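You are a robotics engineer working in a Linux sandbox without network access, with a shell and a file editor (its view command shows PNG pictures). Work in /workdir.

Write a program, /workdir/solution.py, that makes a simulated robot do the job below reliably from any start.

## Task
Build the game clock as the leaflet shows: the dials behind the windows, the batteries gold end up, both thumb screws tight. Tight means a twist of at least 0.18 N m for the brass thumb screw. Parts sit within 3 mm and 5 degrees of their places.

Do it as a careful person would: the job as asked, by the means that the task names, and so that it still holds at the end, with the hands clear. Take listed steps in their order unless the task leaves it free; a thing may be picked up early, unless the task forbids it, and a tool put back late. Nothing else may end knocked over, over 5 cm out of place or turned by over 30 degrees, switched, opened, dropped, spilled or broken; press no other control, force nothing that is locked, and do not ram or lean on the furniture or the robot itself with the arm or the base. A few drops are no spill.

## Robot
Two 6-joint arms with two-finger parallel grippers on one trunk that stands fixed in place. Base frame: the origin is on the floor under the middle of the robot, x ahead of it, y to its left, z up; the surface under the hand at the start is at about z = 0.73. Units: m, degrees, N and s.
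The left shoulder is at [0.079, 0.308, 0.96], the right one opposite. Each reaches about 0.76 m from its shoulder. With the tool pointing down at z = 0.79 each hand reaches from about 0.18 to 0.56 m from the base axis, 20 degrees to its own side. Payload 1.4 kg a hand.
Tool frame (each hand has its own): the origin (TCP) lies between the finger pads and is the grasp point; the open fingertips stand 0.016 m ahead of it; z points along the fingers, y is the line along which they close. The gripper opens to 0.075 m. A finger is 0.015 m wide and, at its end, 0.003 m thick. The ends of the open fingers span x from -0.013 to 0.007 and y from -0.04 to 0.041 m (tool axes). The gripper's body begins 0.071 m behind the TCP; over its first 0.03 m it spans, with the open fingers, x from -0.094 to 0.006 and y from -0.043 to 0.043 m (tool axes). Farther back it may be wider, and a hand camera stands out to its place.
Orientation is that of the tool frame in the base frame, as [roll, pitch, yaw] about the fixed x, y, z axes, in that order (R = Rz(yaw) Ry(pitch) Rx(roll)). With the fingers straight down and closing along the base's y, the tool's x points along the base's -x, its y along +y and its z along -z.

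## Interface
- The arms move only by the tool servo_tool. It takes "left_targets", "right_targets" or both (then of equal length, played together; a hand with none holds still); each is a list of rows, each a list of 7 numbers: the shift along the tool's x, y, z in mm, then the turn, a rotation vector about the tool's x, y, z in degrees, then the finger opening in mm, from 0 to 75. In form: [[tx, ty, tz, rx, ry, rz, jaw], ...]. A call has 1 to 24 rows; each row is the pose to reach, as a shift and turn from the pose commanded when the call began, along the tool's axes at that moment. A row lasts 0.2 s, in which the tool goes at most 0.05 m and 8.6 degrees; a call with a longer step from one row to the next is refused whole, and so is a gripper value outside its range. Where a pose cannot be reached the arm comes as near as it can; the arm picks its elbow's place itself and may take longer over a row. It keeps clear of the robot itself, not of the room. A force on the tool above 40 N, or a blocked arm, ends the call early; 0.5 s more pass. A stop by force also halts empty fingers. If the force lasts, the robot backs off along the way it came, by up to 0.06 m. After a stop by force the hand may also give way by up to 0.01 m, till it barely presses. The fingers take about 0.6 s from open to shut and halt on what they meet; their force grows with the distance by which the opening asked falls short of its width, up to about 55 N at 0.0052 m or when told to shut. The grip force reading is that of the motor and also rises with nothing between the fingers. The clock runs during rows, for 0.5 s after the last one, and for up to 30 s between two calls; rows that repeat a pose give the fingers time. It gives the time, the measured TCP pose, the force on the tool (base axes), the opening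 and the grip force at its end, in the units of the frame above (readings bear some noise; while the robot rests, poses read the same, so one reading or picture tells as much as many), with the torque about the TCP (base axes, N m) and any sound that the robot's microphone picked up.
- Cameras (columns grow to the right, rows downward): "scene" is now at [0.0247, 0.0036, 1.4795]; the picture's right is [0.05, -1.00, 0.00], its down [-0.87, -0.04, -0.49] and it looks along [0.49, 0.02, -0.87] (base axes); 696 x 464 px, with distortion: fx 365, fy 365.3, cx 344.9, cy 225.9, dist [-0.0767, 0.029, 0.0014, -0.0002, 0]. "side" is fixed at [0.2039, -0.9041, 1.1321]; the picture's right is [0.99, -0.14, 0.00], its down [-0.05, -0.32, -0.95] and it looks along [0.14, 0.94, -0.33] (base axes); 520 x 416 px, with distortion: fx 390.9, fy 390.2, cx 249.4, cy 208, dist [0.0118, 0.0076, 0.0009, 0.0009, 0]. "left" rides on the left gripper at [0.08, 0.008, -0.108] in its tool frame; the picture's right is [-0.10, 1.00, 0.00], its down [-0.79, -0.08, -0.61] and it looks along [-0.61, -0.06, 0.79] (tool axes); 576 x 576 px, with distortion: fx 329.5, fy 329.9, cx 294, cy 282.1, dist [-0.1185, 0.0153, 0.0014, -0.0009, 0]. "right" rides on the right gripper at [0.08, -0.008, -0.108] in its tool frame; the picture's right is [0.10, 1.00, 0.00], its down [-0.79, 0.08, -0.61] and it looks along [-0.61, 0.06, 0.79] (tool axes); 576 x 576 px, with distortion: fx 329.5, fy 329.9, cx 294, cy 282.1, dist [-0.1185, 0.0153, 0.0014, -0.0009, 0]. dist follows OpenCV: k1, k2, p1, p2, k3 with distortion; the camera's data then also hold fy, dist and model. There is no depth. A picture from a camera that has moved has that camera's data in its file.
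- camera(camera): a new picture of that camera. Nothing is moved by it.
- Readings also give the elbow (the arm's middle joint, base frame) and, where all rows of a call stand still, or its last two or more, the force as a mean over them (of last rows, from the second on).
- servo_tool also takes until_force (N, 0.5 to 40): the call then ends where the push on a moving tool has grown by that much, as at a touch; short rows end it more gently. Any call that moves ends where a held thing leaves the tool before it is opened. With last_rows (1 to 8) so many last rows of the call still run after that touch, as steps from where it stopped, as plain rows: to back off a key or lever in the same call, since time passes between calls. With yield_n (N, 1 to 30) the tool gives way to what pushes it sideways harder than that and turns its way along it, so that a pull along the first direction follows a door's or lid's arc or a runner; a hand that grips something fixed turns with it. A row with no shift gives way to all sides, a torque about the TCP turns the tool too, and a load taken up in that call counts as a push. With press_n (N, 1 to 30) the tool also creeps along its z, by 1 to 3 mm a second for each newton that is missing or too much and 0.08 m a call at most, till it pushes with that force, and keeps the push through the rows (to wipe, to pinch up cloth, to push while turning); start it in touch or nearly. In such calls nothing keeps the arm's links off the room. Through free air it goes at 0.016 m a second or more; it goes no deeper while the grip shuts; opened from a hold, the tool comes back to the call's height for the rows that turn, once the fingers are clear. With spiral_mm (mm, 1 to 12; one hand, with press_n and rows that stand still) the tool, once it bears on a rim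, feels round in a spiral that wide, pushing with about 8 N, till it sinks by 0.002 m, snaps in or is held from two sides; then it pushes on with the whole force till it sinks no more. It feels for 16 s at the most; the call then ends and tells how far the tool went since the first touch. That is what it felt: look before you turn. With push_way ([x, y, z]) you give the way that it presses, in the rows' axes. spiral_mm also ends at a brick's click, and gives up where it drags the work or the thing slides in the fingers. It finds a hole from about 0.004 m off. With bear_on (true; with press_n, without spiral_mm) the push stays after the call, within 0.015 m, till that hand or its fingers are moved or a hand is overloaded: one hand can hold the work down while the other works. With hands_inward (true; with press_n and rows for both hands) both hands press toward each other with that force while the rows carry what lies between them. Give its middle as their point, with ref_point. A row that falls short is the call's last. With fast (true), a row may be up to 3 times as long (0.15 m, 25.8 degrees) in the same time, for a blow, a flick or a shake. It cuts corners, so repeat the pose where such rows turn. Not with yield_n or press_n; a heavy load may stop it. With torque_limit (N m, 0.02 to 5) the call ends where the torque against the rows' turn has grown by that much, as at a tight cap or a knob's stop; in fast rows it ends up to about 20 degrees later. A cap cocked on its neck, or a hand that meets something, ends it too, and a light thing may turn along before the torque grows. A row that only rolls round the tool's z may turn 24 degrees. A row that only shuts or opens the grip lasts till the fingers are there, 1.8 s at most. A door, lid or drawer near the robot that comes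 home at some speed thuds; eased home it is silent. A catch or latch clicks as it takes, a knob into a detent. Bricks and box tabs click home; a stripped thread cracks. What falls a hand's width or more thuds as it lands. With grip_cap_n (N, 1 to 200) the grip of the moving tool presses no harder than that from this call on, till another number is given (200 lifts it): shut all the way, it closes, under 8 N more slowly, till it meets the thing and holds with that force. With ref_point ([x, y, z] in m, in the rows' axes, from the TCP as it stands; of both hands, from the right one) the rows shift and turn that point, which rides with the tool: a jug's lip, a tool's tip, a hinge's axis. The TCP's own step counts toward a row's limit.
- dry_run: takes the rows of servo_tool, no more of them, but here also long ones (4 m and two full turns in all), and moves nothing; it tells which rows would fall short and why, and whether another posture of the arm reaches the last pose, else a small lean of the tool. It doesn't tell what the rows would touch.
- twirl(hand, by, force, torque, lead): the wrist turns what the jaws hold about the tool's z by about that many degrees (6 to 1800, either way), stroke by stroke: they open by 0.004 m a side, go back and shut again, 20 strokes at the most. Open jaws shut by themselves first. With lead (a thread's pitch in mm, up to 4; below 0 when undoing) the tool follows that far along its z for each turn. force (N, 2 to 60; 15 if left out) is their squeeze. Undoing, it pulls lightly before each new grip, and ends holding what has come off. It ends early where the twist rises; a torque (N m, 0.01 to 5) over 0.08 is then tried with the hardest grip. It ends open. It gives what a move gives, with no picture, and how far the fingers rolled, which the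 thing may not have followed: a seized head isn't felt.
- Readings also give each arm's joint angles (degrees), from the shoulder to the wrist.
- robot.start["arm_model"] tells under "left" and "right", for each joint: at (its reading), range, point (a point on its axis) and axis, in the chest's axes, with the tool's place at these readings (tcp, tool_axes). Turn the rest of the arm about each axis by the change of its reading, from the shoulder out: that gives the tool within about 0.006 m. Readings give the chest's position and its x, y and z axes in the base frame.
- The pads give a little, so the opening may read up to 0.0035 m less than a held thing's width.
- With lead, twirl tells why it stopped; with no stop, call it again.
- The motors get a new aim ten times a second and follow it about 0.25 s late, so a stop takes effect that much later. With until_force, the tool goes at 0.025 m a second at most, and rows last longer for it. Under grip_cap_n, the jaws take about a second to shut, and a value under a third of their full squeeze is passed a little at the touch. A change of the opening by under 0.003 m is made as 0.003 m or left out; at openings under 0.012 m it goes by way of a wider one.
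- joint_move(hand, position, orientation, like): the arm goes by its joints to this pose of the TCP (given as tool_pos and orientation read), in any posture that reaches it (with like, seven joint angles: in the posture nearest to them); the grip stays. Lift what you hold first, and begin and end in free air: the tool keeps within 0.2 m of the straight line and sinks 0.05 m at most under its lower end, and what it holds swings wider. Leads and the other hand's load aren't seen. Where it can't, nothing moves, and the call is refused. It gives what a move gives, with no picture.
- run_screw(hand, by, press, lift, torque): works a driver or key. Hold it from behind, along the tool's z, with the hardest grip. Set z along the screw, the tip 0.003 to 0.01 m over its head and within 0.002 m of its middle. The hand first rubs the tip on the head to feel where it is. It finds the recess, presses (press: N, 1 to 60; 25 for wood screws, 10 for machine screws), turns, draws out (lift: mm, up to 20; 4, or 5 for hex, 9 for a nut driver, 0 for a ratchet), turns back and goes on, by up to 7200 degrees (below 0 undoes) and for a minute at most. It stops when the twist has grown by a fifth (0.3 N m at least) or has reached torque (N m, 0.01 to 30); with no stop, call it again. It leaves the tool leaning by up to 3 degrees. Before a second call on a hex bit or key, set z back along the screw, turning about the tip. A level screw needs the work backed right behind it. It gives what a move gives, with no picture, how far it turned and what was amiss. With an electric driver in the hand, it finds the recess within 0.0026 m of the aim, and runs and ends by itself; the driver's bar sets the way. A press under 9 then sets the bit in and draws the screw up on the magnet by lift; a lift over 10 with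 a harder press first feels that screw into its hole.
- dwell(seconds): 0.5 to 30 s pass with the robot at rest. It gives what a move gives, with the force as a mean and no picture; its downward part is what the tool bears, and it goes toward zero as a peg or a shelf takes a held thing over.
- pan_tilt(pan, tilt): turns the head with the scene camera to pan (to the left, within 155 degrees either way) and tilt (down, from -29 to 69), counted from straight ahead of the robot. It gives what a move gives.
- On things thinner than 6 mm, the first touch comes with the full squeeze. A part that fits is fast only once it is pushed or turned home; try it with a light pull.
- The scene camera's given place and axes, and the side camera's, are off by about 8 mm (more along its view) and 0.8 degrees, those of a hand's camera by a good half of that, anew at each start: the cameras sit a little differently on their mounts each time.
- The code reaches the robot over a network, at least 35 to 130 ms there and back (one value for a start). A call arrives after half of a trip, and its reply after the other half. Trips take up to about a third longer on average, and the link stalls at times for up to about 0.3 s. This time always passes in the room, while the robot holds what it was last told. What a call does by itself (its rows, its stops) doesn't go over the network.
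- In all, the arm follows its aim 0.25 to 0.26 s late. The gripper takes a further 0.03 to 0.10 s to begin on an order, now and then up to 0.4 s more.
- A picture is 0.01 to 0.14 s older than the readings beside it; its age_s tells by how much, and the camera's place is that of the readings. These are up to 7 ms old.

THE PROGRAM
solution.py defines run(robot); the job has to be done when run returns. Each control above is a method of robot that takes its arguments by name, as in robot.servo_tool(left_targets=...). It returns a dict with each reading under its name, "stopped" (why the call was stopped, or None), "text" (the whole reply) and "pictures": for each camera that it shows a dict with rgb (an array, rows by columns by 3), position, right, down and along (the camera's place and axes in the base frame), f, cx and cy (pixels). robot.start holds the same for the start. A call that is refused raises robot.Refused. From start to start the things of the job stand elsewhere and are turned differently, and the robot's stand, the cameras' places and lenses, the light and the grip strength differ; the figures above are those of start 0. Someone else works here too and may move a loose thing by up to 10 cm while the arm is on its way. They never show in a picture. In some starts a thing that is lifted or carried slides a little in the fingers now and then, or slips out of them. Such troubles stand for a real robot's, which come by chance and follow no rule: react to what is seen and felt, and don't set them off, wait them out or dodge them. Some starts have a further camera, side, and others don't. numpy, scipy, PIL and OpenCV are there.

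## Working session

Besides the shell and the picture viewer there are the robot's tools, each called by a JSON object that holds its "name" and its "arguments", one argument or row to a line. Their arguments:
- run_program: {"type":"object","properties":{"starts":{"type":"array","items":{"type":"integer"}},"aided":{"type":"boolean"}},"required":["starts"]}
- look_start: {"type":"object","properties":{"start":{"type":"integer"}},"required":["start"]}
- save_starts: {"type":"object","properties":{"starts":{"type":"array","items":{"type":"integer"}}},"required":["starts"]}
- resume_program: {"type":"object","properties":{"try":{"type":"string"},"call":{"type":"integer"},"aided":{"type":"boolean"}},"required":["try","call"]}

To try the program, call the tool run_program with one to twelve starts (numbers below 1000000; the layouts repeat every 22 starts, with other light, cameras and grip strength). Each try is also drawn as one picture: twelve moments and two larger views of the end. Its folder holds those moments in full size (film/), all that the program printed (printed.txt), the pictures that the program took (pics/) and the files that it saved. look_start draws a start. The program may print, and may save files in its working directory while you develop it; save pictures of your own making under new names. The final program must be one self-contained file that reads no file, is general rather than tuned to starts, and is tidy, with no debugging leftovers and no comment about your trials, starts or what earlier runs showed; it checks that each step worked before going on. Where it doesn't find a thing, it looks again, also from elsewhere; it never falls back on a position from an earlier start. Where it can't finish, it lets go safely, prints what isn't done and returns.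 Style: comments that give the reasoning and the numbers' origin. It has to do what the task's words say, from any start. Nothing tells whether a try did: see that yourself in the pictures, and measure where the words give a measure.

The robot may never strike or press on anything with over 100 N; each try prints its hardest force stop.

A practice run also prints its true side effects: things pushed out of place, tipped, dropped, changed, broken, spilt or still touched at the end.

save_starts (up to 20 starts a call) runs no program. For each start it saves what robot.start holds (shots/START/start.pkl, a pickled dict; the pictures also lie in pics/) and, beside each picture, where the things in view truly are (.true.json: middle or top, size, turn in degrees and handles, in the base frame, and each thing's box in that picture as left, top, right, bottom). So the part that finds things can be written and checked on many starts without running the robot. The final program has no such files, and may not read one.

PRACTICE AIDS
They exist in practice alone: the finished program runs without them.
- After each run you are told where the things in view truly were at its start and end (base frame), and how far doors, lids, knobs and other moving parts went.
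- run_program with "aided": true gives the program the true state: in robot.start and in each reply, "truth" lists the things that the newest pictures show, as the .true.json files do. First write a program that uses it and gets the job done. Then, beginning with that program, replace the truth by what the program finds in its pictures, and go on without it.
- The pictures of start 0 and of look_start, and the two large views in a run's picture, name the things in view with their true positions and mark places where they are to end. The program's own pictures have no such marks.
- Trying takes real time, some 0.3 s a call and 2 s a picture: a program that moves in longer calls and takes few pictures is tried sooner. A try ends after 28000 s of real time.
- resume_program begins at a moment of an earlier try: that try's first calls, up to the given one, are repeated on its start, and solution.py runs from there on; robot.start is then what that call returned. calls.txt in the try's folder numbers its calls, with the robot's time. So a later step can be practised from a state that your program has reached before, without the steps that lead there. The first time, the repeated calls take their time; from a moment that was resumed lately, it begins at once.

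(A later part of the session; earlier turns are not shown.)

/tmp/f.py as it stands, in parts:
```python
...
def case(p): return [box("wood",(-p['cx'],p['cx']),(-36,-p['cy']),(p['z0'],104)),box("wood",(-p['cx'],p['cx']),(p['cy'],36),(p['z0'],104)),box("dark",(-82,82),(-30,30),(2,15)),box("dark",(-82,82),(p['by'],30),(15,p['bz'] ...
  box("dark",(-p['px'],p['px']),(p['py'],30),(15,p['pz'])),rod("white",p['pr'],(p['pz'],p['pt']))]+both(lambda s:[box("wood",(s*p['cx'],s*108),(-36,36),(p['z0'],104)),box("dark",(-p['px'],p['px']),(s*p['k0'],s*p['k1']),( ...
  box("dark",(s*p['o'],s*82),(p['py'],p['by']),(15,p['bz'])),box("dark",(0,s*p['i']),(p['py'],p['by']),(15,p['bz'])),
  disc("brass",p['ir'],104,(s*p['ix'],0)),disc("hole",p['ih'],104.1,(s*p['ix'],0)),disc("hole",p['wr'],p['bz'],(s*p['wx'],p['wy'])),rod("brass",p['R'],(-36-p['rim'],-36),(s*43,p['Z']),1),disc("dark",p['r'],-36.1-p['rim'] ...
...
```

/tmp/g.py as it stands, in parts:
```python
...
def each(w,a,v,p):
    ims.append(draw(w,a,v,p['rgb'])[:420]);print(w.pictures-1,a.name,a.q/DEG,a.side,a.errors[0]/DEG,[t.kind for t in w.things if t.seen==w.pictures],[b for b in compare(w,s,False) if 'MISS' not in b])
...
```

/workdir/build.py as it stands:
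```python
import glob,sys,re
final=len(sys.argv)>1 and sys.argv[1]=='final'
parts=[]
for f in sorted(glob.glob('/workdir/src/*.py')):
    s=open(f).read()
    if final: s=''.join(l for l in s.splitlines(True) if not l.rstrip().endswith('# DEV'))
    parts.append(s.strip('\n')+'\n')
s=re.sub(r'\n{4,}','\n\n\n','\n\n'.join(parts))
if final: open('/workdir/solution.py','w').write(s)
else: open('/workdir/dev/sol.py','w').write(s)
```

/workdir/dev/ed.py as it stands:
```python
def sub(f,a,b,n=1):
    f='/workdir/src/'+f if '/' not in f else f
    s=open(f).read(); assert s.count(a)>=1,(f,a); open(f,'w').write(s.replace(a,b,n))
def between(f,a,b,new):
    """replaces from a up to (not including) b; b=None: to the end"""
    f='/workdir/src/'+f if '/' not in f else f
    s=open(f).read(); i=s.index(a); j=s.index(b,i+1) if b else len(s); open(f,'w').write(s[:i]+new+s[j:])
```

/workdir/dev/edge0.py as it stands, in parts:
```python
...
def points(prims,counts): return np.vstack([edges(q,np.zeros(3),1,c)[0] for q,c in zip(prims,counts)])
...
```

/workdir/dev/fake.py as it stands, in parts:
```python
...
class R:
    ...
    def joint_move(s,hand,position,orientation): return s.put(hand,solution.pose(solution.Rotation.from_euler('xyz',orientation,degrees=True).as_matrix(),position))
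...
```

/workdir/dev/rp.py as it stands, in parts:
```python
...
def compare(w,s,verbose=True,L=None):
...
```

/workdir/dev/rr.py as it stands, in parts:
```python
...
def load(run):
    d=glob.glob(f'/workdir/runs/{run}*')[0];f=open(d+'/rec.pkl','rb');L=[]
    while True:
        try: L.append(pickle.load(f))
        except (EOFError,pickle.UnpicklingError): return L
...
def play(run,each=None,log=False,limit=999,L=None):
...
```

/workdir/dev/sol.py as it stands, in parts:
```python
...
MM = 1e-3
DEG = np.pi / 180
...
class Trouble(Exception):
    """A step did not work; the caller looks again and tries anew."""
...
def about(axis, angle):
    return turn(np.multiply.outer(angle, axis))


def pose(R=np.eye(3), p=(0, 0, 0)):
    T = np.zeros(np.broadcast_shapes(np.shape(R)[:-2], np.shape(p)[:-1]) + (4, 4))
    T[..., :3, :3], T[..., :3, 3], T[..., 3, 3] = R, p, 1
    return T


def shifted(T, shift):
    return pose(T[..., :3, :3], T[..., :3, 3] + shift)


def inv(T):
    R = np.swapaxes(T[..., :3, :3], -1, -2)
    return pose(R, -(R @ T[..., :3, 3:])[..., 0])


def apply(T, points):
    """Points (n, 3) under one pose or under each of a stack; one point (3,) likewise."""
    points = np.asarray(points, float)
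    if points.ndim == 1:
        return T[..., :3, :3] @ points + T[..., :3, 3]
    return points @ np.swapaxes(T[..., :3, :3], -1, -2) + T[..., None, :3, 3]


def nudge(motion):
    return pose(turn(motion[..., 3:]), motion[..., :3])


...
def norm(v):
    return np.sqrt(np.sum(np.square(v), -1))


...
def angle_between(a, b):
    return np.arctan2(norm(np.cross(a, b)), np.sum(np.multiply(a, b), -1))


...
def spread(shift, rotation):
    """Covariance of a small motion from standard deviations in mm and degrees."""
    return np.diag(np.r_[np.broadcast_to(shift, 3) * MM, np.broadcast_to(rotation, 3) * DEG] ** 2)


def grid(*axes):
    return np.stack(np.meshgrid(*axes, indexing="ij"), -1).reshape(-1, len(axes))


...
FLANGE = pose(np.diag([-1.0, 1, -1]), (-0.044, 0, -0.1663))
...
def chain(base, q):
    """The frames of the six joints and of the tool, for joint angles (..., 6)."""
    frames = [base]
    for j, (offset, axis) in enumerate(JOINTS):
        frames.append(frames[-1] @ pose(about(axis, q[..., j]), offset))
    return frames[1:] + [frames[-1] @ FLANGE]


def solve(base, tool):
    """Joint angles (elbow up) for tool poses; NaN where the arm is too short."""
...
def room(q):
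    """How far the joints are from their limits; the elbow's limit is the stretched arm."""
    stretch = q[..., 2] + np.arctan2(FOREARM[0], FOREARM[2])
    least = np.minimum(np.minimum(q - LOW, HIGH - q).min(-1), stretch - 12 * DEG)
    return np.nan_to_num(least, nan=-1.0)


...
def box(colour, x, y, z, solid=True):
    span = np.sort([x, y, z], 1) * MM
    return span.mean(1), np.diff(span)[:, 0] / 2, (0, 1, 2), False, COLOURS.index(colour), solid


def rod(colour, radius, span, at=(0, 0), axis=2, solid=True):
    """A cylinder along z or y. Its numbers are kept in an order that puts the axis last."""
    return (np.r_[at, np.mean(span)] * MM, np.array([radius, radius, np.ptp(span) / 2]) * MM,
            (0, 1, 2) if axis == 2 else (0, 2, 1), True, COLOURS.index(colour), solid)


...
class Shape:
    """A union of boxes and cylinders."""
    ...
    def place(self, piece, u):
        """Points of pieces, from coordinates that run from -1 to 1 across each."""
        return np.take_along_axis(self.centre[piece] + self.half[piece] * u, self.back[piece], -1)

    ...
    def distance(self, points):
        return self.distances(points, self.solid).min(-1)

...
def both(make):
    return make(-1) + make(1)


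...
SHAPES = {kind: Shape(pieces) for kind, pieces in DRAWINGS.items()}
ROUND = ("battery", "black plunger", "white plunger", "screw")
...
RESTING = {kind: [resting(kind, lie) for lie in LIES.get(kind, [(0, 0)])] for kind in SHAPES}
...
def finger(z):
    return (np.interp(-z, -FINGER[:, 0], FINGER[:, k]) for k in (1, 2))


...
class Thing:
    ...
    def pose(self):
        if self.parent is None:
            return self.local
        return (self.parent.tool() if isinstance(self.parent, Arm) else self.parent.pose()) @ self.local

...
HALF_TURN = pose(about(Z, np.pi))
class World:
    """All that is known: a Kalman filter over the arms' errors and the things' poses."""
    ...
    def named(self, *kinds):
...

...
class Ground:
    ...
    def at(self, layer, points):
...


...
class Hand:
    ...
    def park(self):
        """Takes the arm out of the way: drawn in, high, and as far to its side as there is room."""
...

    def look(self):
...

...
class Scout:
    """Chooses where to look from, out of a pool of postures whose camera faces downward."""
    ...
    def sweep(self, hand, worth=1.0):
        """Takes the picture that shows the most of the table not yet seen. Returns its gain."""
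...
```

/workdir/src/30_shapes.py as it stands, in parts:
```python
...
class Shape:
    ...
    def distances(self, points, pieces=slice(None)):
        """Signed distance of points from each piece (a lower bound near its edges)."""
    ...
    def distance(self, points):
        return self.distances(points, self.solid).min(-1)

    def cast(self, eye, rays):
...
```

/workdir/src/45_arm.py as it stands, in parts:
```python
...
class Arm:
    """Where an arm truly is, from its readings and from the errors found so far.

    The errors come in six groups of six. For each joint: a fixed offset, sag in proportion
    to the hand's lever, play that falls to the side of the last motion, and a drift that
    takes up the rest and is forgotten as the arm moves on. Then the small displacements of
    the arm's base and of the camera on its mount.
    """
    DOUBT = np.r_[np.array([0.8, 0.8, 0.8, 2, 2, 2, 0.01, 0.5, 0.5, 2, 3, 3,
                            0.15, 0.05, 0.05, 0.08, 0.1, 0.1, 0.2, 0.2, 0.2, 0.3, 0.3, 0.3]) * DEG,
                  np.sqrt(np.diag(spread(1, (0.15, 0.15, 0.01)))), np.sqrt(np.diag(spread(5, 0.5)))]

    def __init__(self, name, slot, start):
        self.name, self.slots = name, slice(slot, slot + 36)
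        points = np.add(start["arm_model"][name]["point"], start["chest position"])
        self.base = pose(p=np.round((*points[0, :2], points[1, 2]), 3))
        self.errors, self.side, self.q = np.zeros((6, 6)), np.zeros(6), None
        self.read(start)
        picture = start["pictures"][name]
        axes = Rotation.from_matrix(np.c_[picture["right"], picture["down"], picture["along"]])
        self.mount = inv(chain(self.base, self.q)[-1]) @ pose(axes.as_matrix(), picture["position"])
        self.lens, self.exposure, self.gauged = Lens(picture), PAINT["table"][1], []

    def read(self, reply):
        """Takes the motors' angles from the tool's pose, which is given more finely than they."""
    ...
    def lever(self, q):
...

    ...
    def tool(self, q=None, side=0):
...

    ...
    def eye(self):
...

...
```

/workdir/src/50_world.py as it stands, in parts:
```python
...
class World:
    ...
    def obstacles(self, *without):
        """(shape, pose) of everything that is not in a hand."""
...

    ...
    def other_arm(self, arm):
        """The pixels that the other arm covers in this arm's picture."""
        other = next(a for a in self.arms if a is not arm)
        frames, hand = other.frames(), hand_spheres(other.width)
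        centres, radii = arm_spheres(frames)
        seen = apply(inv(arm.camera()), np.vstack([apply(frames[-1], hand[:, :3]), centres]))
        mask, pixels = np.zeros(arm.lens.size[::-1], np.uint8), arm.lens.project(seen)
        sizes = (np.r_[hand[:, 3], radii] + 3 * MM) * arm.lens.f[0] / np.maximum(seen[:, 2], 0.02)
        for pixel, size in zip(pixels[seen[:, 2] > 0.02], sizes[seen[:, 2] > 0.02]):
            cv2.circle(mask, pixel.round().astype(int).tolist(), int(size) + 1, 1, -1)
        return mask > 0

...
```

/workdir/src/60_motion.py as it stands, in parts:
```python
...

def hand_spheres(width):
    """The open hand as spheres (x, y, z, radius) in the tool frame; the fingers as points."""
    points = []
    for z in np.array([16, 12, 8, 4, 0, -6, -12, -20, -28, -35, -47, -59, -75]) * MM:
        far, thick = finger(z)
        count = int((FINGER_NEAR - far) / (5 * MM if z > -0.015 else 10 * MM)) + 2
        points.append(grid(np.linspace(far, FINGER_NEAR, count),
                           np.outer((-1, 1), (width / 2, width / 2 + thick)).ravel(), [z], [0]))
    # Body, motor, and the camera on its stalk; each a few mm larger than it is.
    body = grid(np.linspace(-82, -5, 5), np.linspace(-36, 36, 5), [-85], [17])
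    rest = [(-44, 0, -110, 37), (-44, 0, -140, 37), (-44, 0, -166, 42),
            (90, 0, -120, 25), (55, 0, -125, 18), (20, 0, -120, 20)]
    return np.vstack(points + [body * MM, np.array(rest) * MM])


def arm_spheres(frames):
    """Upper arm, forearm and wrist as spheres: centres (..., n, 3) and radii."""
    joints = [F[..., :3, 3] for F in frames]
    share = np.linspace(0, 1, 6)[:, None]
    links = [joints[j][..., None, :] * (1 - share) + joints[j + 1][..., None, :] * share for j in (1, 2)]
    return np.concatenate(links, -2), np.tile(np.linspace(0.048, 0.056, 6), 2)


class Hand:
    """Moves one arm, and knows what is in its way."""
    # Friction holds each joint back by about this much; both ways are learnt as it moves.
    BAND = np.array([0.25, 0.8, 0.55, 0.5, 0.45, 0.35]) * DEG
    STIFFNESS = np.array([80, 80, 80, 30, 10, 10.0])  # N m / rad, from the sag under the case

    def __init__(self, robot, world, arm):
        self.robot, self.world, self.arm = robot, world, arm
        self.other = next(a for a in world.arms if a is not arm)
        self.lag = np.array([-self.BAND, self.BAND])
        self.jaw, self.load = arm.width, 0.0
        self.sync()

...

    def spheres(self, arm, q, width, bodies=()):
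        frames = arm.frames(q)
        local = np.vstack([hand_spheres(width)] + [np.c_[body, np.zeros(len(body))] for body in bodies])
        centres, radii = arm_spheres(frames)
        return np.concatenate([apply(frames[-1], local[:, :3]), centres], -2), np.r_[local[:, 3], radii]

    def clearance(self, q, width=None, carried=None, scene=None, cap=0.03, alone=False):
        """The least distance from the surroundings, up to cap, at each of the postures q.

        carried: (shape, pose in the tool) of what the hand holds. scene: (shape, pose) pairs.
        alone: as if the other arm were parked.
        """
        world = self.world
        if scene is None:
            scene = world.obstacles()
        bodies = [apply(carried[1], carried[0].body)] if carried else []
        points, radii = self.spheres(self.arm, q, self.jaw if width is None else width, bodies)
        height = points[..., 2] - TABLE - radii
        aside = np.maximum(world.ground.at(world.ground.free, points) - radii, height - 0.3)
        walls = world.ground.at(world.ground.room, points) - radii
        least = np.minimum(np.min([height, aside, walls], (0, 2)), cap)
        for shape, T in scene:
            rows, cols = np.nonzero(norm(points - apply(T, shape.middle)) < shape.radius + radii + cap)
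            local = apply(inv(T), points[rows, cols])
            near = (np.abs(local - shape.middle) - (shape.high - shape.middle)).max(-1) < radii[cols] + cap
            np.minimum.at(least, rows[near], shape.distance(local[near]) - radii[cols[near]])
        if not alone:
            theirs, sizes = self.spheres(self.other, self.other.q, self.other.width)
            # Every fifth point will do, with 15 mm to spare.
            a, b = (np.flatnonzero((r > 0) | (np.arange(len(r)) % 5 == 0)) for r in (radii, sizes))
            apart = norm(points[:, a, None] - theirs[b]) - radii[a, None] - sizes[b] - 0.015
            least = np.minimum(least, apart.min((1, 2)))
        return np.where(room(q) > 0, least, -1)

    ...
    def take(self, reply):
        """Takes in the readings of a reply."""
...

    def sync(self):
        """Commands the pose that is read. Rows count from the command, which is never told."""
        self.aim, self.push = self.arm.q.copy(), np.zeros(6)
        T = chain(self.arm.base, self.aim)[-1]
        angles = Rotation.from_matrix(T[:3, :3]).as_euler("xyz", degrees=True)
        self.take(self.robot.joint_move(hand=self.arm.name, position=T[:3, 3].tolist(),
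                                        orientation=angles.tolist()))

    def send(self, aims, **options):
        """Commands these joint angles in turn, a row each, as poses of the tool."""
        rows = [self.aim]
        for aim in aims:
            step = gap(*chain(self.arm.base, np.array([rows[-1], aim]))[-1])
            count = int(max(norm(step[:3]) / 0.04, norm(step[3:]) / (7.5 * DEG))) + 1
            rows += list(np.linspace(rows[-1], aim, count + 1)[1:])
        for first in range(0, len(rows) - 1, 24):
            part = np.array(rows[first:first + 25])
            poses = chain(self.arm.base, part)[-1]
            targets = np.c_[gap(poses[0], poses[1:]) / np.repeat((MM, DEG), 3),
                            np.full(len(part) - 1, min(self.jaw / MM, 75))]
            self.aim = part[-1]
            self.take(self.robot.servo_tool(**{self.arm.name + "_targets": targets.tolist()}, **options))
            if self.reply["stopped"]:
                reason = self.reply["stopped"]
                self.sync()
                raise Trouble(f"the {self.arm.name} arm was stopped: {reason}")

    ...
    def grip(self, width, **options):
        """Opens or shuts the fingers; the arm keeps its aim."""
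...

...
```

```bash
cd /workdir/dev; python - <<'E'
from ed import *
between('45_arm.py','    DOUBT = np.r_','    def __init__','''    # The pitch and the lean of the wrist give the most: about 2 degrees for 0.3 m of lever.
    USUAL = np.array([[0] * 6, (0, 0.3, 0.1, 2.0, 2.4, 0), (-0.15, 0, 0, 0, -0.03, 0)] + [[0] * 6] * 3) * DEG
    DOUBT = np.r_[np.array([0.8, 0.8, 0.8, 2, 2, 2, 0.01, 0.3, 0.3, 0.7, 0.9, 1.5,
                            0.08, 0.05, 0.05, 0.08, 0.1, 0.1, 0.12, 0.12, 0.12, 0.2, 0.2, 0.2]) * DEG,
                  np.sqrt(np.diag(spread(1, (0.15, 0.15, 0.01)))), np.sqrt(np.diag(spread(5, 0.5)))]

''')
sub('45_arm.py','self.errors, self.side, self.q = np.zeros((6, 6)), np.zeros(6), None','self.errors, self.side, self.q = self.USUAL.copy(), np.zeros(6), None')

sub('60_motion.py','''class Hand:
''','''def nearest(points, radii, scene, cap):
    """For each row of spheres (n, m, 3): its least distance from (shape, pose) pairs, up to cap."""
    least = np.full(len(points), cap)
    for shape, T in scene:
        rows, cols = np.nonzero(norm(points - apply(T, shape.middle)) < shape.radius + radii + cap)
        local = apply(inv(T), points[rows, cols])
        near = (np.abs(local - shape.middle) - (shape.high - shape.middle)).max(-1) < radii[cols] + cap
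        np.minimum.at(least, rows[near], shape.distance(local[near]) - radii[cols[near]])
    return least


# The slab that the arms stand on and their feet, as far out as dry_run finds the robot's body.
STAND = Shape([box("dark", (-300, 160), (-520, 520), (700, 905))]
              + both(lambda s: [rod("dark", 105, (905, 1000), (60, s * 300))]))


class Hand:
''')
between('60_motion.py','        least = np.minimum(np.min([height, aside, walls]','        if not alone:','''        # The fingertips may come as near to the table as a low part needs them to.
        least = np.minimum(np.min([height + 3 * MM * (radii == 0), aside, walls], (0, 2)),
                           nearest(points, radii, scene, cap))
        least = np.minimum(least, nearest(points[:, :-12:3], radii[:-12:3], [(STAND, np.eye(4))], cap))
''')
between('60_motion.py','    def sync(self):','    def send(','''    def sync(self):
        """Commands the pose that is read. Rows count from the command, which is never told."""
        # Close to its own body the robot refuses; a posture a little nearer to home will do.
        for share in (0, 0.05, 0.15, 0.4):
            self.aim, self.push = self.arm.q + share * (self.home - self.arm.q), np.zeros(6)
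            T = chain(self.arm.base, self.aim)[-1]
            angles = Rotation.from_matrix(T[:3, :3]).as_euler("xyz", degrees=True)
            try:
                return self.take(self.robot.joint_move(hand=self.arm.name, position=T[:3, 3].tolist(),
                                                       orientation=angles.tolist()))
            except self.robot.Refused:
                continue
        raise Trouble(f"the {self.arm.name} arm is stuck")

''')
sub('60_motion.py','''        self.jaw, self.load = arm.width, 0.0
''','''        self.jaw, self.load, self.home = arm.width, 0.0, arm.q.copy()
''')
sub('60_motion.py','''            if self.reply["stopped"]:
                reason = self.reply["stopped"]
''','''            if self.reply["stopped"] or "out of reach" in self.reply["text"]:
                reason = self.reply["stopped"] or "out of reach"
''')
E
cat > /workdir/src/70_grips.py <<'E'
# ------------------------------------------------------------------------ grips and seats

# Where each kind may be pinched: a point on it (mm), the line of closing, the width there (mm)
# and what speaks against that place. The later ones serve when a part has fallen over.
PINCHES = {
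    "case": [((0, 0, 86), X, 12, 0), ((0, 33, 97), Y, 6, 1), ((0, -33, 97), Y, 6, 1)],
    "pane": [((x, 0, 79), Y, 3, abs(x) / 100) for x in (-74, -40, 0, 40, 74)],
    "movement": [((0, 10, 70), X, 13.8, 0), ((0, 10, 70), Y, 9.8, 0.3), ((0, 0, 54), Y, 29.6, 1),
                 ((-22, 0, 54), Y, 29.6, 1), ((22, 0, 54), Y, 29.6, 1), ((0, 0, 32), X, 64, 2)],
    "battery": [((0, 0, 44), Y, 13.6, 0), ((0, 0, 25), Y, 13.6, 1)],
    "rocker": [((x, 0, z), line, width, abs(x) / 60) for x in (-36, -18, 18, 36)
               for z, line, width in ((5, Y, 12.2), (4, Z, 8))],
    "top": [((0, 0, 19), Y, 13, 0), ((0, 0, 19), X, 32, 0.3)],
    "black plunger": [((0, 0, 34), Y, 23.8, 0)],
    "white plunger": [((0, 0, 34), Y, 23.8, 0)],
    "screw": [((0, 0, 26), Y, 23.6, 0)],
}
PAD = 12 * MM  # the point of the tool's z, 4 mm behind the fingertips, that goes to a pinch
WIDE, NARROW = 16 * MM, 7 * MM  # how much wider than the part the fingers come and leave


class Grips:
    """All grips of a kind: the tool's pose on the part, the width, and a cost."""

    def __init__(self, kind):
        rows = []
        for point, line, width, cost in PINCHES[kind]:
            # A round part looks the same from the other side, so one side will do for it.
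            for y in (line,) if kind in ROUND else (line, -line):
                z = -Z if line is not Z else Y
                for tilt, back in grid(np.arange(-18, 18) * 10 * DEG, np.array([0, 2.5]) * MM):
                    T = pose(np.c_[np.cross(y, z), y, z] @ about(Y, tilt), np.array(point) * MM)
                    rows.append((T @ pose(p=-(PAD + back) * Z), width * MM, cost + back / (5 * MM)))
        self.tool, self.width, self.cost = map(np.array, zip(*rows))
        self.spheres = {gap: np.array([hand_spheres(width + gap) for width in self.width])
                        for gap in (NARROW, WIDE)}
        own = [(SHAPES[kind], np.eye(4))]
        free = np.min([nearest(apply(self.tool, hand[..., :3]), hand[0, :, 3], own, 0.01)
                       for hand in self.spheres.values()], 0) > MM
        self.tool, self.width, self.cost = self.tool[free], self.width[free], self.cost[free]
        self.spheres = {gap: hand[free] for gap, hand in self.spheres.items()}


def alike(kind, T):
    """The poses in which a part at T is just the same."""
    if kind in ROUND:
        # Counted from the one whose y is level, the line along which a lying part is gripped.
        level = T @ pose(about(Z, np.arctan2(T[2, 1], T[2, 0]) * (abs(T[2, 2]) < 0.999)))
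        return level @ pose(about(Z, np.arange(24) * 15 * DEG))
    if kind == "rocker":
        over = pose(about(X, np.pi), 8 * MM * Z)
        return T @ np.array([np.eye(4), HALF_TURN, over, HALF_TURN @ over])
    return T @ np.array([np.eye(4), HALF_TURN][:1 + (kind in ("pane", "top"))])


class Seat:
    """A part's place in the case (mm). mouth: the height of its foot when it meets the tight
    opening; inside: a height at which it can only slide on down; over: one clear of all."""

    def __init__(self, kind, x, y, z, inside, mouth, over):
        self.kind, self.local, self.thing = kind, pose(p=np.array([x, y, z]) * MM), None
        self.inside, self.mouth, self.over = ((height - z) * MM for height in (inside, mouth, over))


def seats():
    """The leaflet's steps 2 to 6. Seen from the windows, -x is on the left."""
    return [Seat("pane", 0, -28, 16, 50, 104, 112),
            *both(lambda s: [Seat("movement", s * 43, -10, 16, 40, 74, 112)]),
            Seat("rocker", 0, 0, 92, 97, 102, 112),
            *both(lambda s: [Seat("battery", s * 43, 19.3, 34, 66, 74, 112)]),
            Seat("top", 0, 0, 98, 99, 104, 114),
            Seat("black plunger", -43, 0, 100, 108, 118.7, 134),
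            Seat("white plunger", 43, 0, 100, 108, 118.7, 134),
            *both(lambda s: [Seat("screw", s * 95, 0, 102, 104, 110.4, 122)])]
E
cd /workdir; python build.py; cd dev; python - <<'E'
from rr import *
for k in PINCHES:
    t=time.time();g=Grips(k);print(k,len(g.tool),g.spheres[WIDE].shape,'%.2f'%(time.time()-t))
E
```

```text
case 48 (48, 371, 4) 0.59
pane 418 (418, 371, 4) 0.91
movement 613 (613, 371, 4) 1.15
battery 144 (144, 371, 4) 0.18
rocker 1082 (1082, 371, 4) 1.47
top 52 (52, 371, 4) 0.37
black plunger 72 (72, 371, 4) 0.09
white plunger 72 (72, 371, 4) 0.09
screw 72 (72, 371, 4) 0.10
```

```bash
cd /workdir; cat runs/015_start12/printed.txt | head; cat runs/015_start20/printed.txt | head; cd dev; python - <<'E'
from rr import *
import json
names=set()
for f in glob.glob('/workdir/shots/*/pics/*.true.json'):
    for t in json.load(open(f))['things']: names.add(t['name'])
print(names)
for r in ('015_start12','015_start20'):
    t0=time.time();o=[]
    w=play(r,lambda w,a,v,p:o.append(len(w.things)),limit=26);print(o,time.time()-t0,compare(w,int(r.split('start')[1]),False))
E
```

```text
166 129 131 96 93 68 92 59 53 42 40 34 33 31 27 22 23 18 18 13 15 10 8 9 t 238 cpu 42 sim 320
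195 206 106 78 58 59 58 41 37 27 29 19 31 20 15 13 12 12 12 9 7 6 5 5 t 217 cpu 39 sim 300
{'wooden clock top', 'clock movement', 'pane holder', 'clear dial pane', 'blue battery', 'rocker rest', 'orange rocker bar', 'black clock plunger', 'white clock plunger', 'small parts holder', 'wooden clock case', 'brass thumb screw'}
[12, 14, 15, 15, 15, 16, 16, 16, 16, 16, 16, 16, 16, 16, 16, 16, 16, 16, 16, 16, 16, 16, 16, 16, 16, 16] 16.450960397720337 ['black plunger [-2.8 -1.1 -0. ] yaw 0.0 tilt 0.0 b4']
[4, 12, 14, 14, 16, 16, 16, 16, 16, 16, 16, 16, 16, 16, 16, 16, 16, 16, 16, 16, 16, 16, 16, 16, 16, 16] 17.29875421524048 ['screw [-6.   7.7 -0.5] yaw 0.0 tilt -0.2 b4']
```

```bash
cd /workdir/dev; python - <<'E'
from ed import *
between('60_motion.py','def hand_spheres(width):','def arm_spheres','''def shut_hand():
    """The hand as spheres (x, y, z, radius) in the tool frame, the fingers as points; and the
    side to which each moves when the hand opens."""
    points = []
    for z in np.array([16, 12, 8, 4, 0, -6, -12, -20, -28, -35, -47, -59, -75]) * MM:
        far, thick = finger(z)
        count = int((FINGER_NEAR - far) / (5 * MM if z > -0.015 else 10 * MM)) + 2
        points.append(grid(np.linspace(far, FINGER_NEAR, count), (-thick, -1e-6, 1e-6, thick), [z], [0]))
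    # Body, motor, and the camera on its stalk; each a few mm larger than it is.
    body = grid(np.linspace(-82, -5, 5), np.linspace(-36, 36, 5), [-85], [17])
    rest = [(-44, 0, -110, 37), (-44, 0, -140, 37), (-44, 0, -166, 42),
            (90, 0, -120, 25), (55, 0, -125, 18), (20, 0, -120, 20)]
    spheres = np.vstack(points + [body * MM, np.array(rest) * MM])
    return spheres[:, :3], spheres[:, 3], np.outer(np.sign(spheres[:, 1]) * (spheres[:, 3] == 0), Y)


HAND, HAND_RADII, HAND_SIDES = shut_hand()


def hand_points(width):
    return HAND + np.multiply.outer(np.divide(width, 2), HAND_SIDES)


''')
between('60_motion.py','    def spheres(self','    def clearance','''    def spheres(self, arm, q, width, carried=None):
        frames = arm.frames(q)
        load = apply(carried[1], carried[0].body) if carried else np.zeros((0, 3))
        centres, radii = arm_spheres(frames)
        points = apply(frames[-1], hand_points(width)), apply(frames[-1], load), centres
        return np.concatenate(points, -2), np.r_[HAND_RADII, np.zeros(len(load)), radii]

''')
sub('60_motion.py','''        bodies = [apply(carried[1], carried[0].body)] if carried else []
        points, radii = self.spheres(self.arm, q, self.jaw if width is None else width, bodies)
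''','''        points, radii = self.spheres(self.arm, q, self.jaw if width is None else width, carried)
''')
sub('50_world.py','''        frames, hand = other.frames(), hand_spheres(other.width)
''','''        frames = other.frames()
''')
sub('50_world.py','apply(frames[-1], hand[:, :3]), centres','apply(frames[-1], hand_points(other.width)), centres')
sub('50_world.py','np.r_[hand[:, 3], radii]','np.r_[HAND_RADII, radii]')
between('70_grips.py','        self.tool, self.width, self.cost = map','def alike','''        tool, width, cost = map(np.array, zip(*rows))
        free = np.min([nearest(apply(tool, hand_points(width + gap)), HAND_RADII,
                               [(SHAPES[kind], np.eye(4))], 2 * MM) for gap in (NARROW, WIDE)], 0) > MM
        self.tool, self.width, self.cost = tool[free], width[free], cost[free]


''')
between('70_grips.py','class Seat:',None,'''def workable(tools):
    """Grips that can come and go straight up: closing about level, fingers not level."""
    return (np.abs(tools[..., 2, 1]) < 0.4) & (tools[..., 2, 2] < -0.3)


class Seat:
    """A part's place in the case, and heights of its foot on the way there (mm): inside, where
    it can only slide on down; mouth, where it meets the tight opening; over, clear of all."""

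    def __init__(self, kind, x, y, z, inside, mouth, over):
        self.kind, self.local, self.thing = kind, pose(p=np.array([x, y, z]) * MM), None
        self.inside, self.mouth, self.over = ((height - z) * MM for height in (inside, mouth, over))
        self.poses = alike(kind, self.local)
        self.drop = self.cost = None

    def prepare(self, grips, scene):
        """How far above the seat each grip has to let go, so that the fingers clear the scene."""
        tools = self.poses[:, None] @ grips.tool
        widths = np.broadcast_to(grips.width + NARROW, tools.shape[:2])
        self.drop = np.full(tools.shape[:2], np.inf)
        left = workable(tools) & (np.abs(tools[..., 2, 1]) < 0.01)
        for drop in np.linspace(0, self.inside, int(self.inside / (3 * MM)) + 2):
            points = apply(shifted(tools[left], drop * Z), hand_points(widths[left]))
            free = nearest(points, HAND_RADII, scene, 3 * MM) > 2 * MM
            self.drop[left] = np.where(free, drop, np.inf)
            left[left] = ~free
        self.cost = self.drop / 0.03 + (angle_between(tools[..., :3, 2], -Z) / (45 * DEG)) ** 2


def seats(grips):
    """The leaflet's steps 2 to 6. Seen from the windows, -x is on the left."""
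    steps = [Seat("pane", 0, -28, 16, 50, 104, 112),
             *both(lambda s: [Seat("movement", s * 43, -10, 16, 40, 74, 112)]),
             Seat("rocker", 0, 0, 92, 97, 102, 112),
             *both(lambda s: [Seat("battery", s * 43, 19.3, 34, 66, 74, 112)]),
             Seat("top", 0, 0, 98, 99, 104, 114),
             Seat("black plunger", -43, 0, 100, 108, 118.7, 134),
             Seat("white plunger", 43, 0, 100, 108, 118.7, 134),
             *both(lambda s: [Seat("screw", s * 95, 0, 102, 104, 110.4, 122)])]
    for i, seat in enumerate(steps):
        seat.prepare(grips[seat.kind], [(SHAPES["case"], np.eye(4))] + [(SHAPES[s.kind], s.local) for s in steps[:i]])
    return steps
''')
E
cat > /workdir/src/75_planning.py <<'E'
# ------------------------------------------------------------------------------- planning
# Costs are sums of small numbers, 1 for a mild drawback; what can't be done costs infinity.

RISE = 0.04  # how far the hand comes straight down on a part, and lifts it
STOPOVER = 4  # the cost of putting a part down to grip it anew
HOLD = 0.137  # the TCP's height on the case when the fingers are round a screw's head


class Move:
    """One carrying of a thing. start and goal: its poses, turned as they suit the grip."""

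    def __init__(self, hand, grips, index, start, goal, seat=None, variant=None):
        self.hand, self.tool, self.width = hand, grips.tool[index], grips.width[index]
        self.start, self.goal, self.seat = start, goal, seat
        if seat:
            self.local, self.drop = seat.poses[variant], seat.drop[variant, index]


class Planner:
    """Chooses hands, grips and places. Its tables of costs run over (hand, pose, grip)."""

    def __init__(self, world, hands):
        self.world, self.hands = world, hands
        self.grips = {kind: Grips(kind) for kind in PINCHES}
        self.seats = seats(self.grips)

    def strain(self, tools, low=0, high=RISE):
        """For each hand, the cost of its posture on the straight way up from these tool poses."""
        costs = []
        for hand in self.hands:
            ends = np.array([shifted(tools, np.multiply.outer(rise, Z)) for rise in (low, high)])
            q = solve(hand.arm.base, ends) - hand.arm.errors[0]
            spare = room(q).min(0)
            cost = 1.5 * np.clip(1 - spare / (20 * DEG), 0, 1) ** 2
            cost += np.clip(np.abs(q[0, ..., 4]) / (40 * DEG) - 1, 0, 2)
            # The wrist has to stay off the slab, which ends at x = 0.16.
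            wrist = apply(ends[0], inv(FLANGE)[:3, 3])
            costs.append(np.where((spare > 4 * DEG) & (wrist[..., 0] > 0.17), cost, np.inf))
        return np.array(costs)

    def stances(self, kind, poses, scene, gap=WIDE, low=0, high=RISE, cost=0):
        """The costs of all grips on a kind at these poses, with what stands around."""
        grips = self.grips[kind]
        tools = poses[:, None] @ grips.tool
        low, width, cost = (np.broadcast_to(a, tools.shape[:2]) for a in (low, grips.width + gap, cost))
        costs = np.full((2, *tools.shape[:2]), np.inf)
        some = workable(tools) & np.isfinite(cost)
        costs[:, some] = cost[some] + self.strain(tools[some], low[some], high)
        for hand, table in zip(self.hands, costs):
            for share in (0, 0.5, 1):
                some = np.isfinite(table)
                if some.any():
                    q = hand.arm.angles(shifted(tools[some], np.outer(low[some] + share * (high - low[some]), Z)))
                    clear = hand.clearance(q, width[some], scene=scene, cap=0.012, alone=True)
                    table[some] += np.where(clear > 3 * MM, 0.7 * (1 - clear / 0.012) ** 2, np.inf)
        return costs

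    def picks(self, thing, T=None):
        """The poses that are like a thing's, and the costs of the grips on it there."""
        poses = alike(thing.kind, thing.pose() if T is None else T)
        # Hands may come close to what the thing stands in.
        scene = self.world.obstacles(thing)
        return poses, self.stances(thing.kind, poses, scene)

    def puts(self, seat, case, thing):
        scene = self.world.obstacles(case, thing)
        return self.stances(seat.kind, case.pose() @ seat.poses, scene, NARROW, seat.drop, seat.over, seat.cost)

    def spots(self, step):
        """Points of a grid on the table, where it is known and within reach."""
        ground, every = self.world.ground, np.s_[::step, ::step]
        fine = (ground.inside > 0.03) & (ground.apart > 0.015) & (ground.reach < 0.56) & (ground.reach > 0.2)
        return ground.points.reshape(*ground.SIZE, 3)[every][fine[every]]

    def elbow_room(self, kind, poses, scene, cap):
        """How far a kind at these poses stays from other things, the unknown and the table's edge."""
        ground, body = self.world.ground, SHAPES[kind].body
        points = apply(poses, body[::len(body) // 150 + 1])
        known = np.minimum(ground.at(ground.inside, points), ground.at(ground.apart, points) + 0.02).min(1)
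        return np.minimum(known, nearest(points, np.zeros(points.shape[1]), scene, cap))

    def stopovers(self, thing, scene):
        """Poses on the table in which a thing could be left, with rough costs (hand, pose, grip)."""
        kind, grips, found = thing.kind, self.grips[thing.kind], []
        for n, rest in enumerate(RESTING[kind]):
            yaws = [0] if kind in ROUND and abs(rest[2, 2]) > 0.99 else np.arange(12) * 30 * DEG
            spots = self.spots(2)
            places = (pose(p=spots)[:, None] @ pose(about(Z, yaws))).reshape(-1, 4, 4)
            places = self.world.rng.permutation(places)[:1500]
            free = self.elbow_room(kind, places @ rest, scene, 0.05)
            order = np.argsort(-free, kind="stable")[:250 if n == 0 else 100]
            places, free = places[order][free[order] > 0.015], free[order][free[order] > 0.015]
            tools = alike(kind, rest)[:, None] @ grips.tool
            lowest = (apply(tools, hand_points(grips.width + WIDE))[..., 2] - HAND_RADII).min(-1)
            some = workable(tools) & (lowest > 0)
            costs = np.full((2, len(places), len(grips.tool)), np.inf)
            np.minimum.at(costs, (slice(None), slice(None), np.nonzero(some)[1]), self.strain(places[:, None] @ tools[some]))
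            found.append((places @ rest, costs, STOPOVER + (n > 0) + 30 * (0.05 - free)))
        return (np.concatenate(part, part[0].ndim == 3 and part[0].shape[1:] != (4, 4)) for part in zip(*found))
E
```

```text
(no output)
```

```bash
cd /workdir; cat > /workdir/src/75_planning.py <<'E'
# ------------------------------------------------------------------------------- planning
# Costs are sums of small numbers, 1 for a mild drawback; what can't be done costs infinity.

RISE = 0.04  # how far the hand comes straight down on a part, and lifts it
STOPOVER = 4  # the cost of putting a part down to grip it anew
# The upright hand round the head of a screw that stands in the case, every 15 degrees of roll.
TWIRLS = pose(about(Z, np.arange(24) * 15 * DEG) @ FLANGE[:3, :3], 0.137 * Z)


def cheapest(costs):
    return np.unravel_index(np.argmin(costs), costs.shape)


class Move:
    """One carrying of a thing: the hand, its grip, and the thing's poses as they suit that grip.

    end: the number of the goal that it goes to, or None for a stopover.
    """

    def __init__(self, hand, grips, grip, start, goal, end):
        self.hand, self.grip, self.tool, self.width = hand, grip, grips.tool[grip], grips.width[grip]
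        self.start, self.goal, self.end = start, goal, end


class Planner:
    """Chooses hands, grips and places. Its tables of costs run over (pose, hand, grip)."""

    def __init__(self, world, hands):
        self.world, self.hands = world, hands
        self.grips = {kind: Grips(kind) for kind in PINCHES}
        self.seats = seats(self.grips)

    def strain(self, tools, low=0, high=RISE):
        """The cost of each hand's posture (last axis) on the straight way up from tool poses."""
        ends = np.array([shifted(tools, np.multiply.outer(rise, Z)) for rise in (low, high)])
        costs = []
        for hand in self.hands:
            q = solve(hand.arm.base, ends) - hand.arm.errors[0]
            spare = room(q).min(0)
            cost = 1.5 * np.clip(1 - spare / (20 * DEG), 0, 1) ** 2
            cost += np.clip(np.abs(q[0, ..., 4]) / (40 * DEG) - 1, 0, 2)
            costs.append(np.where(spare > 4 * DEG, cost, np.inf))
        # The wrist has to stay off the slab that the arms stand on.
        wrist = apply(ends[0], inv(FLANGE)[:3, 3])
        slab = np.where((wrist[..., 0] < 0.21) & (wrist[..., 2] < 0.96), np.inf, 0)
        return np.stack(costs, -1) + slab[..., None]

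    def stances(self, kind, poses, scene, gap=WIDE, low=0, high=RISE, cost=0):
        """The costs of all grips on a kind at these poses, among the things of a scene."""
        grips = self.grips[kind]
        tools = poses[:, None] @ grips.tool
        low, width, cost = (np.broadcast_to(a, tools.shape[:2]) for a in (low, grips.width + gap, cost))
        cost = cost + 3 * np.abs(tools[..., 2, 1])
        costs = np.full((*tools.shape[:2], 2), np.inf)
        some = workable(tools) & np.isfinite(cost)
        costs[some] = cost[some, None] + self.strain(tools[some], low[some], high)
        for hand, table in zip(self.hands, np.moveaxis(costs, -1, 0)):
            for share in (0, 0.5, 1):
                some = np.isfinite(table)
                if some.any():
                    rise = low[some] + share * (high - low[some])
                    q = hand.arm.angles(shifted(tools[some], np.outer(rise, Z)))
                    clear = hand.clearance(q, width[some], scene=scene, cap=0.012, alone=True)
                    table[some] += np.where(clear > 3 * MM, 0.7 * (1 - clear / 0.012) ** 2, np.inf)
        return np.swapaxes(costs, 1, 2)

    def picks(self, thing, T, ghosts=()):
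        """The poses that are like T, and the costs of the grips on a thing that lies so."""
        poses = alike(thing.kind, T)
        return poses, self.stances(thing.kind, poses, self.world.obstacles(thing) + list(ghosts))

    def puts(self, thing, seat, case, T):
        """The same for a seat, with the case at pose T."""
        poses, scene = T @ seat.poses, self.world.obstacles(case, thing)
        return poses, self.stances(seat.kind, poses, scene, NARROW, seat.drop, seat.over, seat.cost)

    def places(self, yaws):
        """Poses on a 2 cm grid on the table, where it is known and within reach."""
        ground, every = self.world.ground, np.s_[::2, ::2]
        fine = (ground.inside > 0.02) & (ground.apart > 0) & (ground.reach < 0.56) & (ground.reach > 0.18)
        spots = pose(p=ground.points.reshape(*ground.SIZE, 3)[every][fine[every]])
        return (spots[:, None] @ pose(about(Z, np.arange(yaws) * 2 * np.pi / yaws))).reshape(-1, 4, 4)

    def outline(self, kind, poses):
        body = SHAPES[kind].body
        return apply(poses, body[::len(body) // 120 + 1])

    def elbow_room(self, kind, poses, scene, cap):
        """How far a kind at these poses stays from other things, the unknown and the table's edge."""
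        ground, points = self.world.ground, self.outline(kind, poses)
        known = np.minimum(ground.at(ground.inside, points) + 0.01, ground.at(ground.apart, points) + 0.02)
        return np.minimum(known.min(1), nearest(points, np.zeros(points.shape[1]), scene, cap))

    def stopovers(self, thing, scene):
        """Poses on the table in which a thing could be left: the poses, rough costs of the
        grips there, and a fee for each."""
        kind, grips, found = thing.kind, self.grips[thing.kind], []
        for n, rest in enumerate(RESTING[kind]):
            upright = kind in ROUND and abs(rest[2, 2]) > 0.99
            places = self.world.rng.permutation(self.places(1 if upright else 12))[:1500]
            free = self.elbow_room(kind, places @ rest, scene, 0.05)
            order = np.argsort(-free, kind="stable")[:120 if n else 400]
            order = order[free[order] > 0.015]
            tools = alike(kind, rest)[:, None] @ grips.tool
            some = workable(tools)
            widths = np.broadcast_to(grips.width + WIDE, some.shape)[some]
            some[some] = (apply(tools[some], hand_points(widths))[..., 2] - HAND_RADII).min(1) > 0
            costs = np.full((len(grips.tool), len(order), 2), np.inf)
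            np.minimum.at(costs, np.nonzero(some)[1], self.strain(places[order] @ tools[some][:, None]))
            found.append((places[order] @ rest, np.moveaxis(costs, 0, -1),
                          STOPOVER + (n > 0) + 30 * (0.05 - free[order])))
        return map(np.concatenate, zip(*found))

    def plan(self, thing, goals, puts, ghosts=()):
        """The next Move that brings a thing toward one of the goals, and the cost of the whole way.

        ghosts: things still to come; then the thing is only moved out of their way.
        """
        grips = self.grips[thing.kind]
        starts, picks = self.picks(thing, thing.pose())
        take, onward = picks.min(0) + grips.cost, puts.min(0)

        def move(goals, puts, final):
            end, h, g = cheapest(take + puts)
            return Move(self.hands[h], grips, g, starts[picks[:, h, g].argmin()], goals[end], end if final else None)

        best = np.inf if ghosts else (take + onward).min(), move(goals, puts, True)
        # The pane could not be taken up again from the table.
        if best[0] < STOPOVER + 2 or thing.kind == "pane":
            return best
        poses, rough, fees = self.stopovers(thing, self.world.obstacles(thing) + list(ghosts))
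        if not len(poses):
            return best
        # What the rest of the way costs with each grip, and from each stopover.
        for _ in range(3):
            rest = fees + (rough + grips.cost + onward).min((1, 2))
            onward = np.minimum(onward, (rough + rest[:, None, None]).min(0))
        total = (take + rough).min((1, 2)) + rest
        for i in np.argsort(total)[:12]:
            if total[i] < best[0] - 0.5:
                stops, there = self.picks(thing, poses[i], ghosts)
                cost = (take + there).min() + fees[i] + (there + grips.cost + onward).min()
                if cost < best[0]:
                    best = cost, move(stops, there, False)
        return best

    def twirls(self, sites, seat):
        """The cost of turning a screw with the case at these sites, as (site, roll, hand); the
        wrist needs 30 degrees to either side of that roll."""
        costs = self.strain(sites[:, None] @ pose(p=seat.local[:3, 3] * (1, 1, 0)) @ TWIRLS, -0.01, 0.03)
        return np.max([np.roll(costs, k, 1) for k in range(-2, 3)], 0)

    def site(self, case, todo, loose):
        """Where the case is best put for the seats still to do, of which the first must be
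        possible there. Returns that pose and the loose parts in the way; None if it stays."""
        world, ground = self.world, self.world.ground
        sites = np.concatenate([case.pose()[None], self.places(24)])
        cost = sum(np.minimum(self.twirls(sites, seat).min((1, 2)), 12) for seat in self.seats[-2:])
        order = np.r_[0, 1 + np.argsort(cost[1:] + world.rng.uniform(0, 6, len(sites) - 1))[:4000]]
        sites, cost = sites[order], cost[order]
        fixed = world.obstacles(case, *[t for t in loose if t.kind != "pane"])
        fee = np.where(self.elbow_room("case", sites, fixed, 0.02) > 0.012, 2.0, np.inf)
        points = self.outline("case", sites)
        cost += 20 * np.maximum(0.1 - ground.at(ground.free, points).min(1), 0)
        # A part close beside the case is hard to get at, and one closer still has to go first.
        apart = np.array([nearest(points, np.zeros(points.shape[1]), [(t.shape, t.pose())], 0.06) for t in loose])
        fee += np.where(apart < 0.02, STOPOVER + 1, 1.5 - 25 * apart).sum(0)
        fee[0] = 0
        order = np.r_[0, 1 + np.argsort((cost + fee)[1:] + world.rng.uniform(0, 4, len(sites) - 1))[:250]]
        sites, cost, apart = sites[order], (cost + fee)[order], apart[:, order]

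        def take(thing):
            return (self.picks(thing, thing.pose())[1].min(0) + self.grips[thing.kind].cost).T

        def way(there, takes, detour):
            return np.minimum((there + takes).min((1, 2)), there.min((1, 2)) + detour)

        grips = self.grips["case"]
        cost[1:] += way(self.strain(sites[1:, None] @ grips.tool), take(case), STOPOVER + 3)
        takes = {thing: take(thing) for thing in loose}
        for n, seat in enumerate(todo):
            v, g = np.nonzero(np.isfinite(seat.cost) & (np.arange(len(seat.poses)) % (1 + (seat.kind in ROUND)) == 0)[:, None])
            there = self.strain(sites[:, None] @ seat.poses[v] @ self.grips[seat.kind].tool[g], seat.drop[v, g], seat.over)
            there += seat.cost[v, g, None]
            ways = [way(there, takes[t][g], np.inf if t.kind == "pane" else STOPOVER + 3)
                    for t in loose if t.kind == seat.kind]
            if ways:
                cost += np.minimum(np.mean(ways, 0), 14 if n else 1000)
        best = cost.argmin()
        self.dev = sites, cost  # DEV
        return (sites[best], [t for t, d in zip(loose, apart) if d[best] < 0.02]) if best else None
E
cat > /workdir/src/85_job.py <<'E'
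# ------------------------------------------------------------------------------------ job

class Builder:
    def __init__(self, robot):
        self.world = World(robot.start)
        self.hands = [Hand(robot, self.world, arm) for arm in self.world.arms]
        self.scout, self.planner = Scout(self.world, self.hands), Planner(self.world, self.hands)
        self.seats = self.planner.seats

    def partner(self, hand):
        return next(other for other in self.hands if other is not hand)

    def missing(self):
        """The kinds of which fewer are known than the clock needs."""
        kinds = ["case"] + [seat.kind for seat in self.seats]
        return {kind for kind in kinds if sum(t.belief > 1 for t in self.world.named(kind)) < kinds.count(kind)}

    def survey(self):
        """Looks over the table with both hands in turn, until all parts are known and a further
        picture would add less than about 250 square cm."""
        for hand in self.hands:
            hand.grip(0)
            hand.look()
        gains = [np.inf]
        for turns in range(10):
            hand = self.hands[turns % 2]
            self.partner(hand).park()
            for _ in range(4):
                gains.append(self.scout.sweep(hand))
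            if turns and not self.missing() and max(gains[-5], gains[-1]) < 45:
                break
E
python build.py; cat > dev/rig.py <<'E'
"""development wrapper: logs everything for replay, saves checkpoints for resume_program"""
import sys,pickle,time,cv2,numpy as np,traceback,glob,os
sys.path.insert(0,'/workdir/dev')
import sol
from sol import *
np.set_printoptions(precision=2,suppress=True,linewidth=200)
LOG=open('rec.pkl','wb')
def rec(*a): pickle.dump(a,LOG);LOG.flush()
def hlog(self,what,*a):
    if what=='read': rec('read',{k:v for k,v in a[0].items() if k!='pictures'})
    elif what=='look':
        p=dict(a[0]);p['rgb']=cv2.imencode('.png',p['rgb'])[1];rec('look',self.arm.name,p,[x.side.copy() for x in self.world.arms],pickle.dumps((self.world.arms,self.world.things,self.world.P[:72+6*22,:72+6*22].copy(),self.world.pictures)))
    else: rec(what,self.arm.name,*a)
Hand.log=hlog
class Counted:
    def __init__(s,robot,n=0): s.robot,s.n,s.start,s.Refused=robot,n,robot.start,robot.Refused
    def __getattr__(s,k):
        def f(**kw):
            s.n+=1;return getattr(s.robot,k)(**kw)
        return f
def checkpoint(b,name):
    r=b.hands[0].robot
    for h in b.hands: h.robot=None;h.reply={k:v for k,v in h.reply.items() if k!='pictures'}
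    pickle.dump((b,r.n),open(name+'.pkl','wb'));print('checkpoint',name,'call',r.n)
    for h in b.hands: h.robot=r
def restore(robot,path):
    b,n=pickle.load(open(path,'rb'));r=Counted(robot,n)
    for h in b.hands: h.robot=r
    return b
def begin(robot):
    rec('start',robot.start)
    return Builder(Counted(robot))
E
cat > solution.py <<'E'
import os; os.environ['OMP_NUM_THREADS']='1'; os.environ['OPENBLAS_NUM_THREADS']='1'
import sys; sys.path.insert(0,'/workdir/dev')
from rig import *
import resource
def run(robot):
    t0=time.time()
    b=begin(robot)
    b.survey()
    checkpoint(b,'survey')
    print(b.world.pictures,b.missing(),'t %.0f cpu %.0f'%(time.time()-t0,time.process_time()),resource.getrusage(0).ru_maxrss//1024)
E
cd dev; cat > fake.py <<'E'
import pickle,numpy as np,sys,os
os.chdir('/tmp');sys.path.insert(0,'/workdir')
import solution
class R:
    class Refused(Exception): pass
    def __init__(s): s.start=pickle.load(open('/workdir/shots/4/start.pkl','rb'));s.r=dict(s.start);s.T={}
    def put(s,h,T): s.T[h]=T;s.r[h+'_tool_pos']=T[:3,3];s.r[h+'_orientation']=solution.Rotation.from_matrix(T[:3,:3]).as_euler('xyz',degrees=True);return s.r
    def joint_move(s,hand,position,orientation): return s.put(hand,solution.pose(solution.Rotation.from_euler('xyz',orientation,degrees=True).as_matrix(),position))
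    def servo_tool(s,**k):
        h='left' if 'left_targets' in k else 'right';r=np.array(k[h+'_targets'][-1]);return s.put(h,s.T[h]@solution.nudge(r[:6]*np.repeat((1e-3,np.pi/180),3)))
    def camera(s,camera): return s.start
solution.run(R())
E
time python fake.py
```

```text
checkpoint survey call 109
42 {'pane', 'black plunger', 'battery', 'top', 'white plunger', 'screw', 'case', 'movement', 'rocker'} t 61 cpu 78 489
real	1m2.094s
user	1m15.199s
sys	0m2.900s
```

```bash
cd /workdir/dev; python - <<'E'
from ed import *
sub('30_shapes.py','''        return self.distances(points, self.solid).min(-1)
''','''        batches = np.array_split(points, len(points) // 4000 + 1)
        return np.concatenate([self.distances(batch, self.solid).min(-1) for batch in batches])
''')
E
cd ..; python build.py; cd dev; python - <<'E'
import resource,time
m=lambda t:print(t,resource.getrusage(0).ru_maxrss//1024,'%.1f'%time.process_time())
from rr import *
m('imp')
S=pickle.load(open('/workdir/shots/4/start.pkl','rb'));w=World(S);m('w')
G={k:Grips(k) for k in PINCHES};m('g')
ss=seats(G);m('s')
for s in ss:
    f=np.isfinite(s.drop);tools=s.poses[:,None]@G[s.kind].tool;th=angle_between(tools[...,:3,2],-Z)/DEG
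    print(s.kind,f.sum(),[(int(round(t)),int(1000*s.drop[f&(abs(th-t)<1)].min()),int((f&(abs(th-t)<1)).sum())) for t in np.unique(th[f].round())])
E
free -m
```

```text
imp 272 1.1
w 272 1.1
g 272 1.7
s 272 9.4
pane 476 [(0, 14, 40), (10, 14, 80), (20, 17, 80), (30, 17, 80), (40, 17, 64), (50, 17, 56), (60, 19, 44), (70, 19, 32)]
movement 37 [(0, 0, 8), (10, 0, 13), (20, 0, 8), (30, 0, 8)]
movement 37 [(0, 0, 8), (10, 0, 13), (20, 0, 8), (30, 0, 8)]
rocker 680 [(0, 0, 64), (10, 0, 128), (20, 0, 128), (30, 0, 124), (40, 0, 100), (50, 0, 48), (60, 0, 48), (70, 0, 40)]
battery 300 [(0, 17, 31), (10, 14, 68), (20, 17, 68), (30, 17, 42), (40, 20, 33), (50, 23, 24), (60, 26, 18), (70, 26, 16)]
battery 300 [(0, 17, 31), (10, 14, 68), (20, 17, 68), (30, 17, 42), (40, 20, 33), (50, 23, 24), (60, 26, 18), (70, 26, 16)]
top 104 [(0, 0, 16), (10, 0, 32), (20, 0, 16), (30, 0, 16), (40, 0, 16), (50, 0, 8)]
black plunger 684 [(0, 0, 48), (10, 0, 96), (20, 0, 96), (30, 0, 96), (40, 0, 96), (50, 0, 96), (60, 0, 80), (70, 0, 76)]
white plunger 676 [(0, 0, 48), (10, 0, 96), (20, 0, 96), (30, 0, 96), (40, 0, 96), (50, 0, 88), (60, 0, 80), (70, 0, 76)]
screw 620 [(0, 0, 48), (10, 0, 96), (20, 0, 96), (30, 0, 88), (40, 0, 82), (50, 0, 80), (60, 0, 70), (70, 0, 60)]
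screw 620 [(0, 0, 48), (10, 0, 96), (20, 0, 96), (30, 0, 88), (40, 0, 82), (50, 0, 80), (60, 0, 70), (70, 0, 60)]
               total        used        free      shared  buff/cache   available
Mem:            3984         341        3450          13         415        3643
Swap:              0           0           0
```

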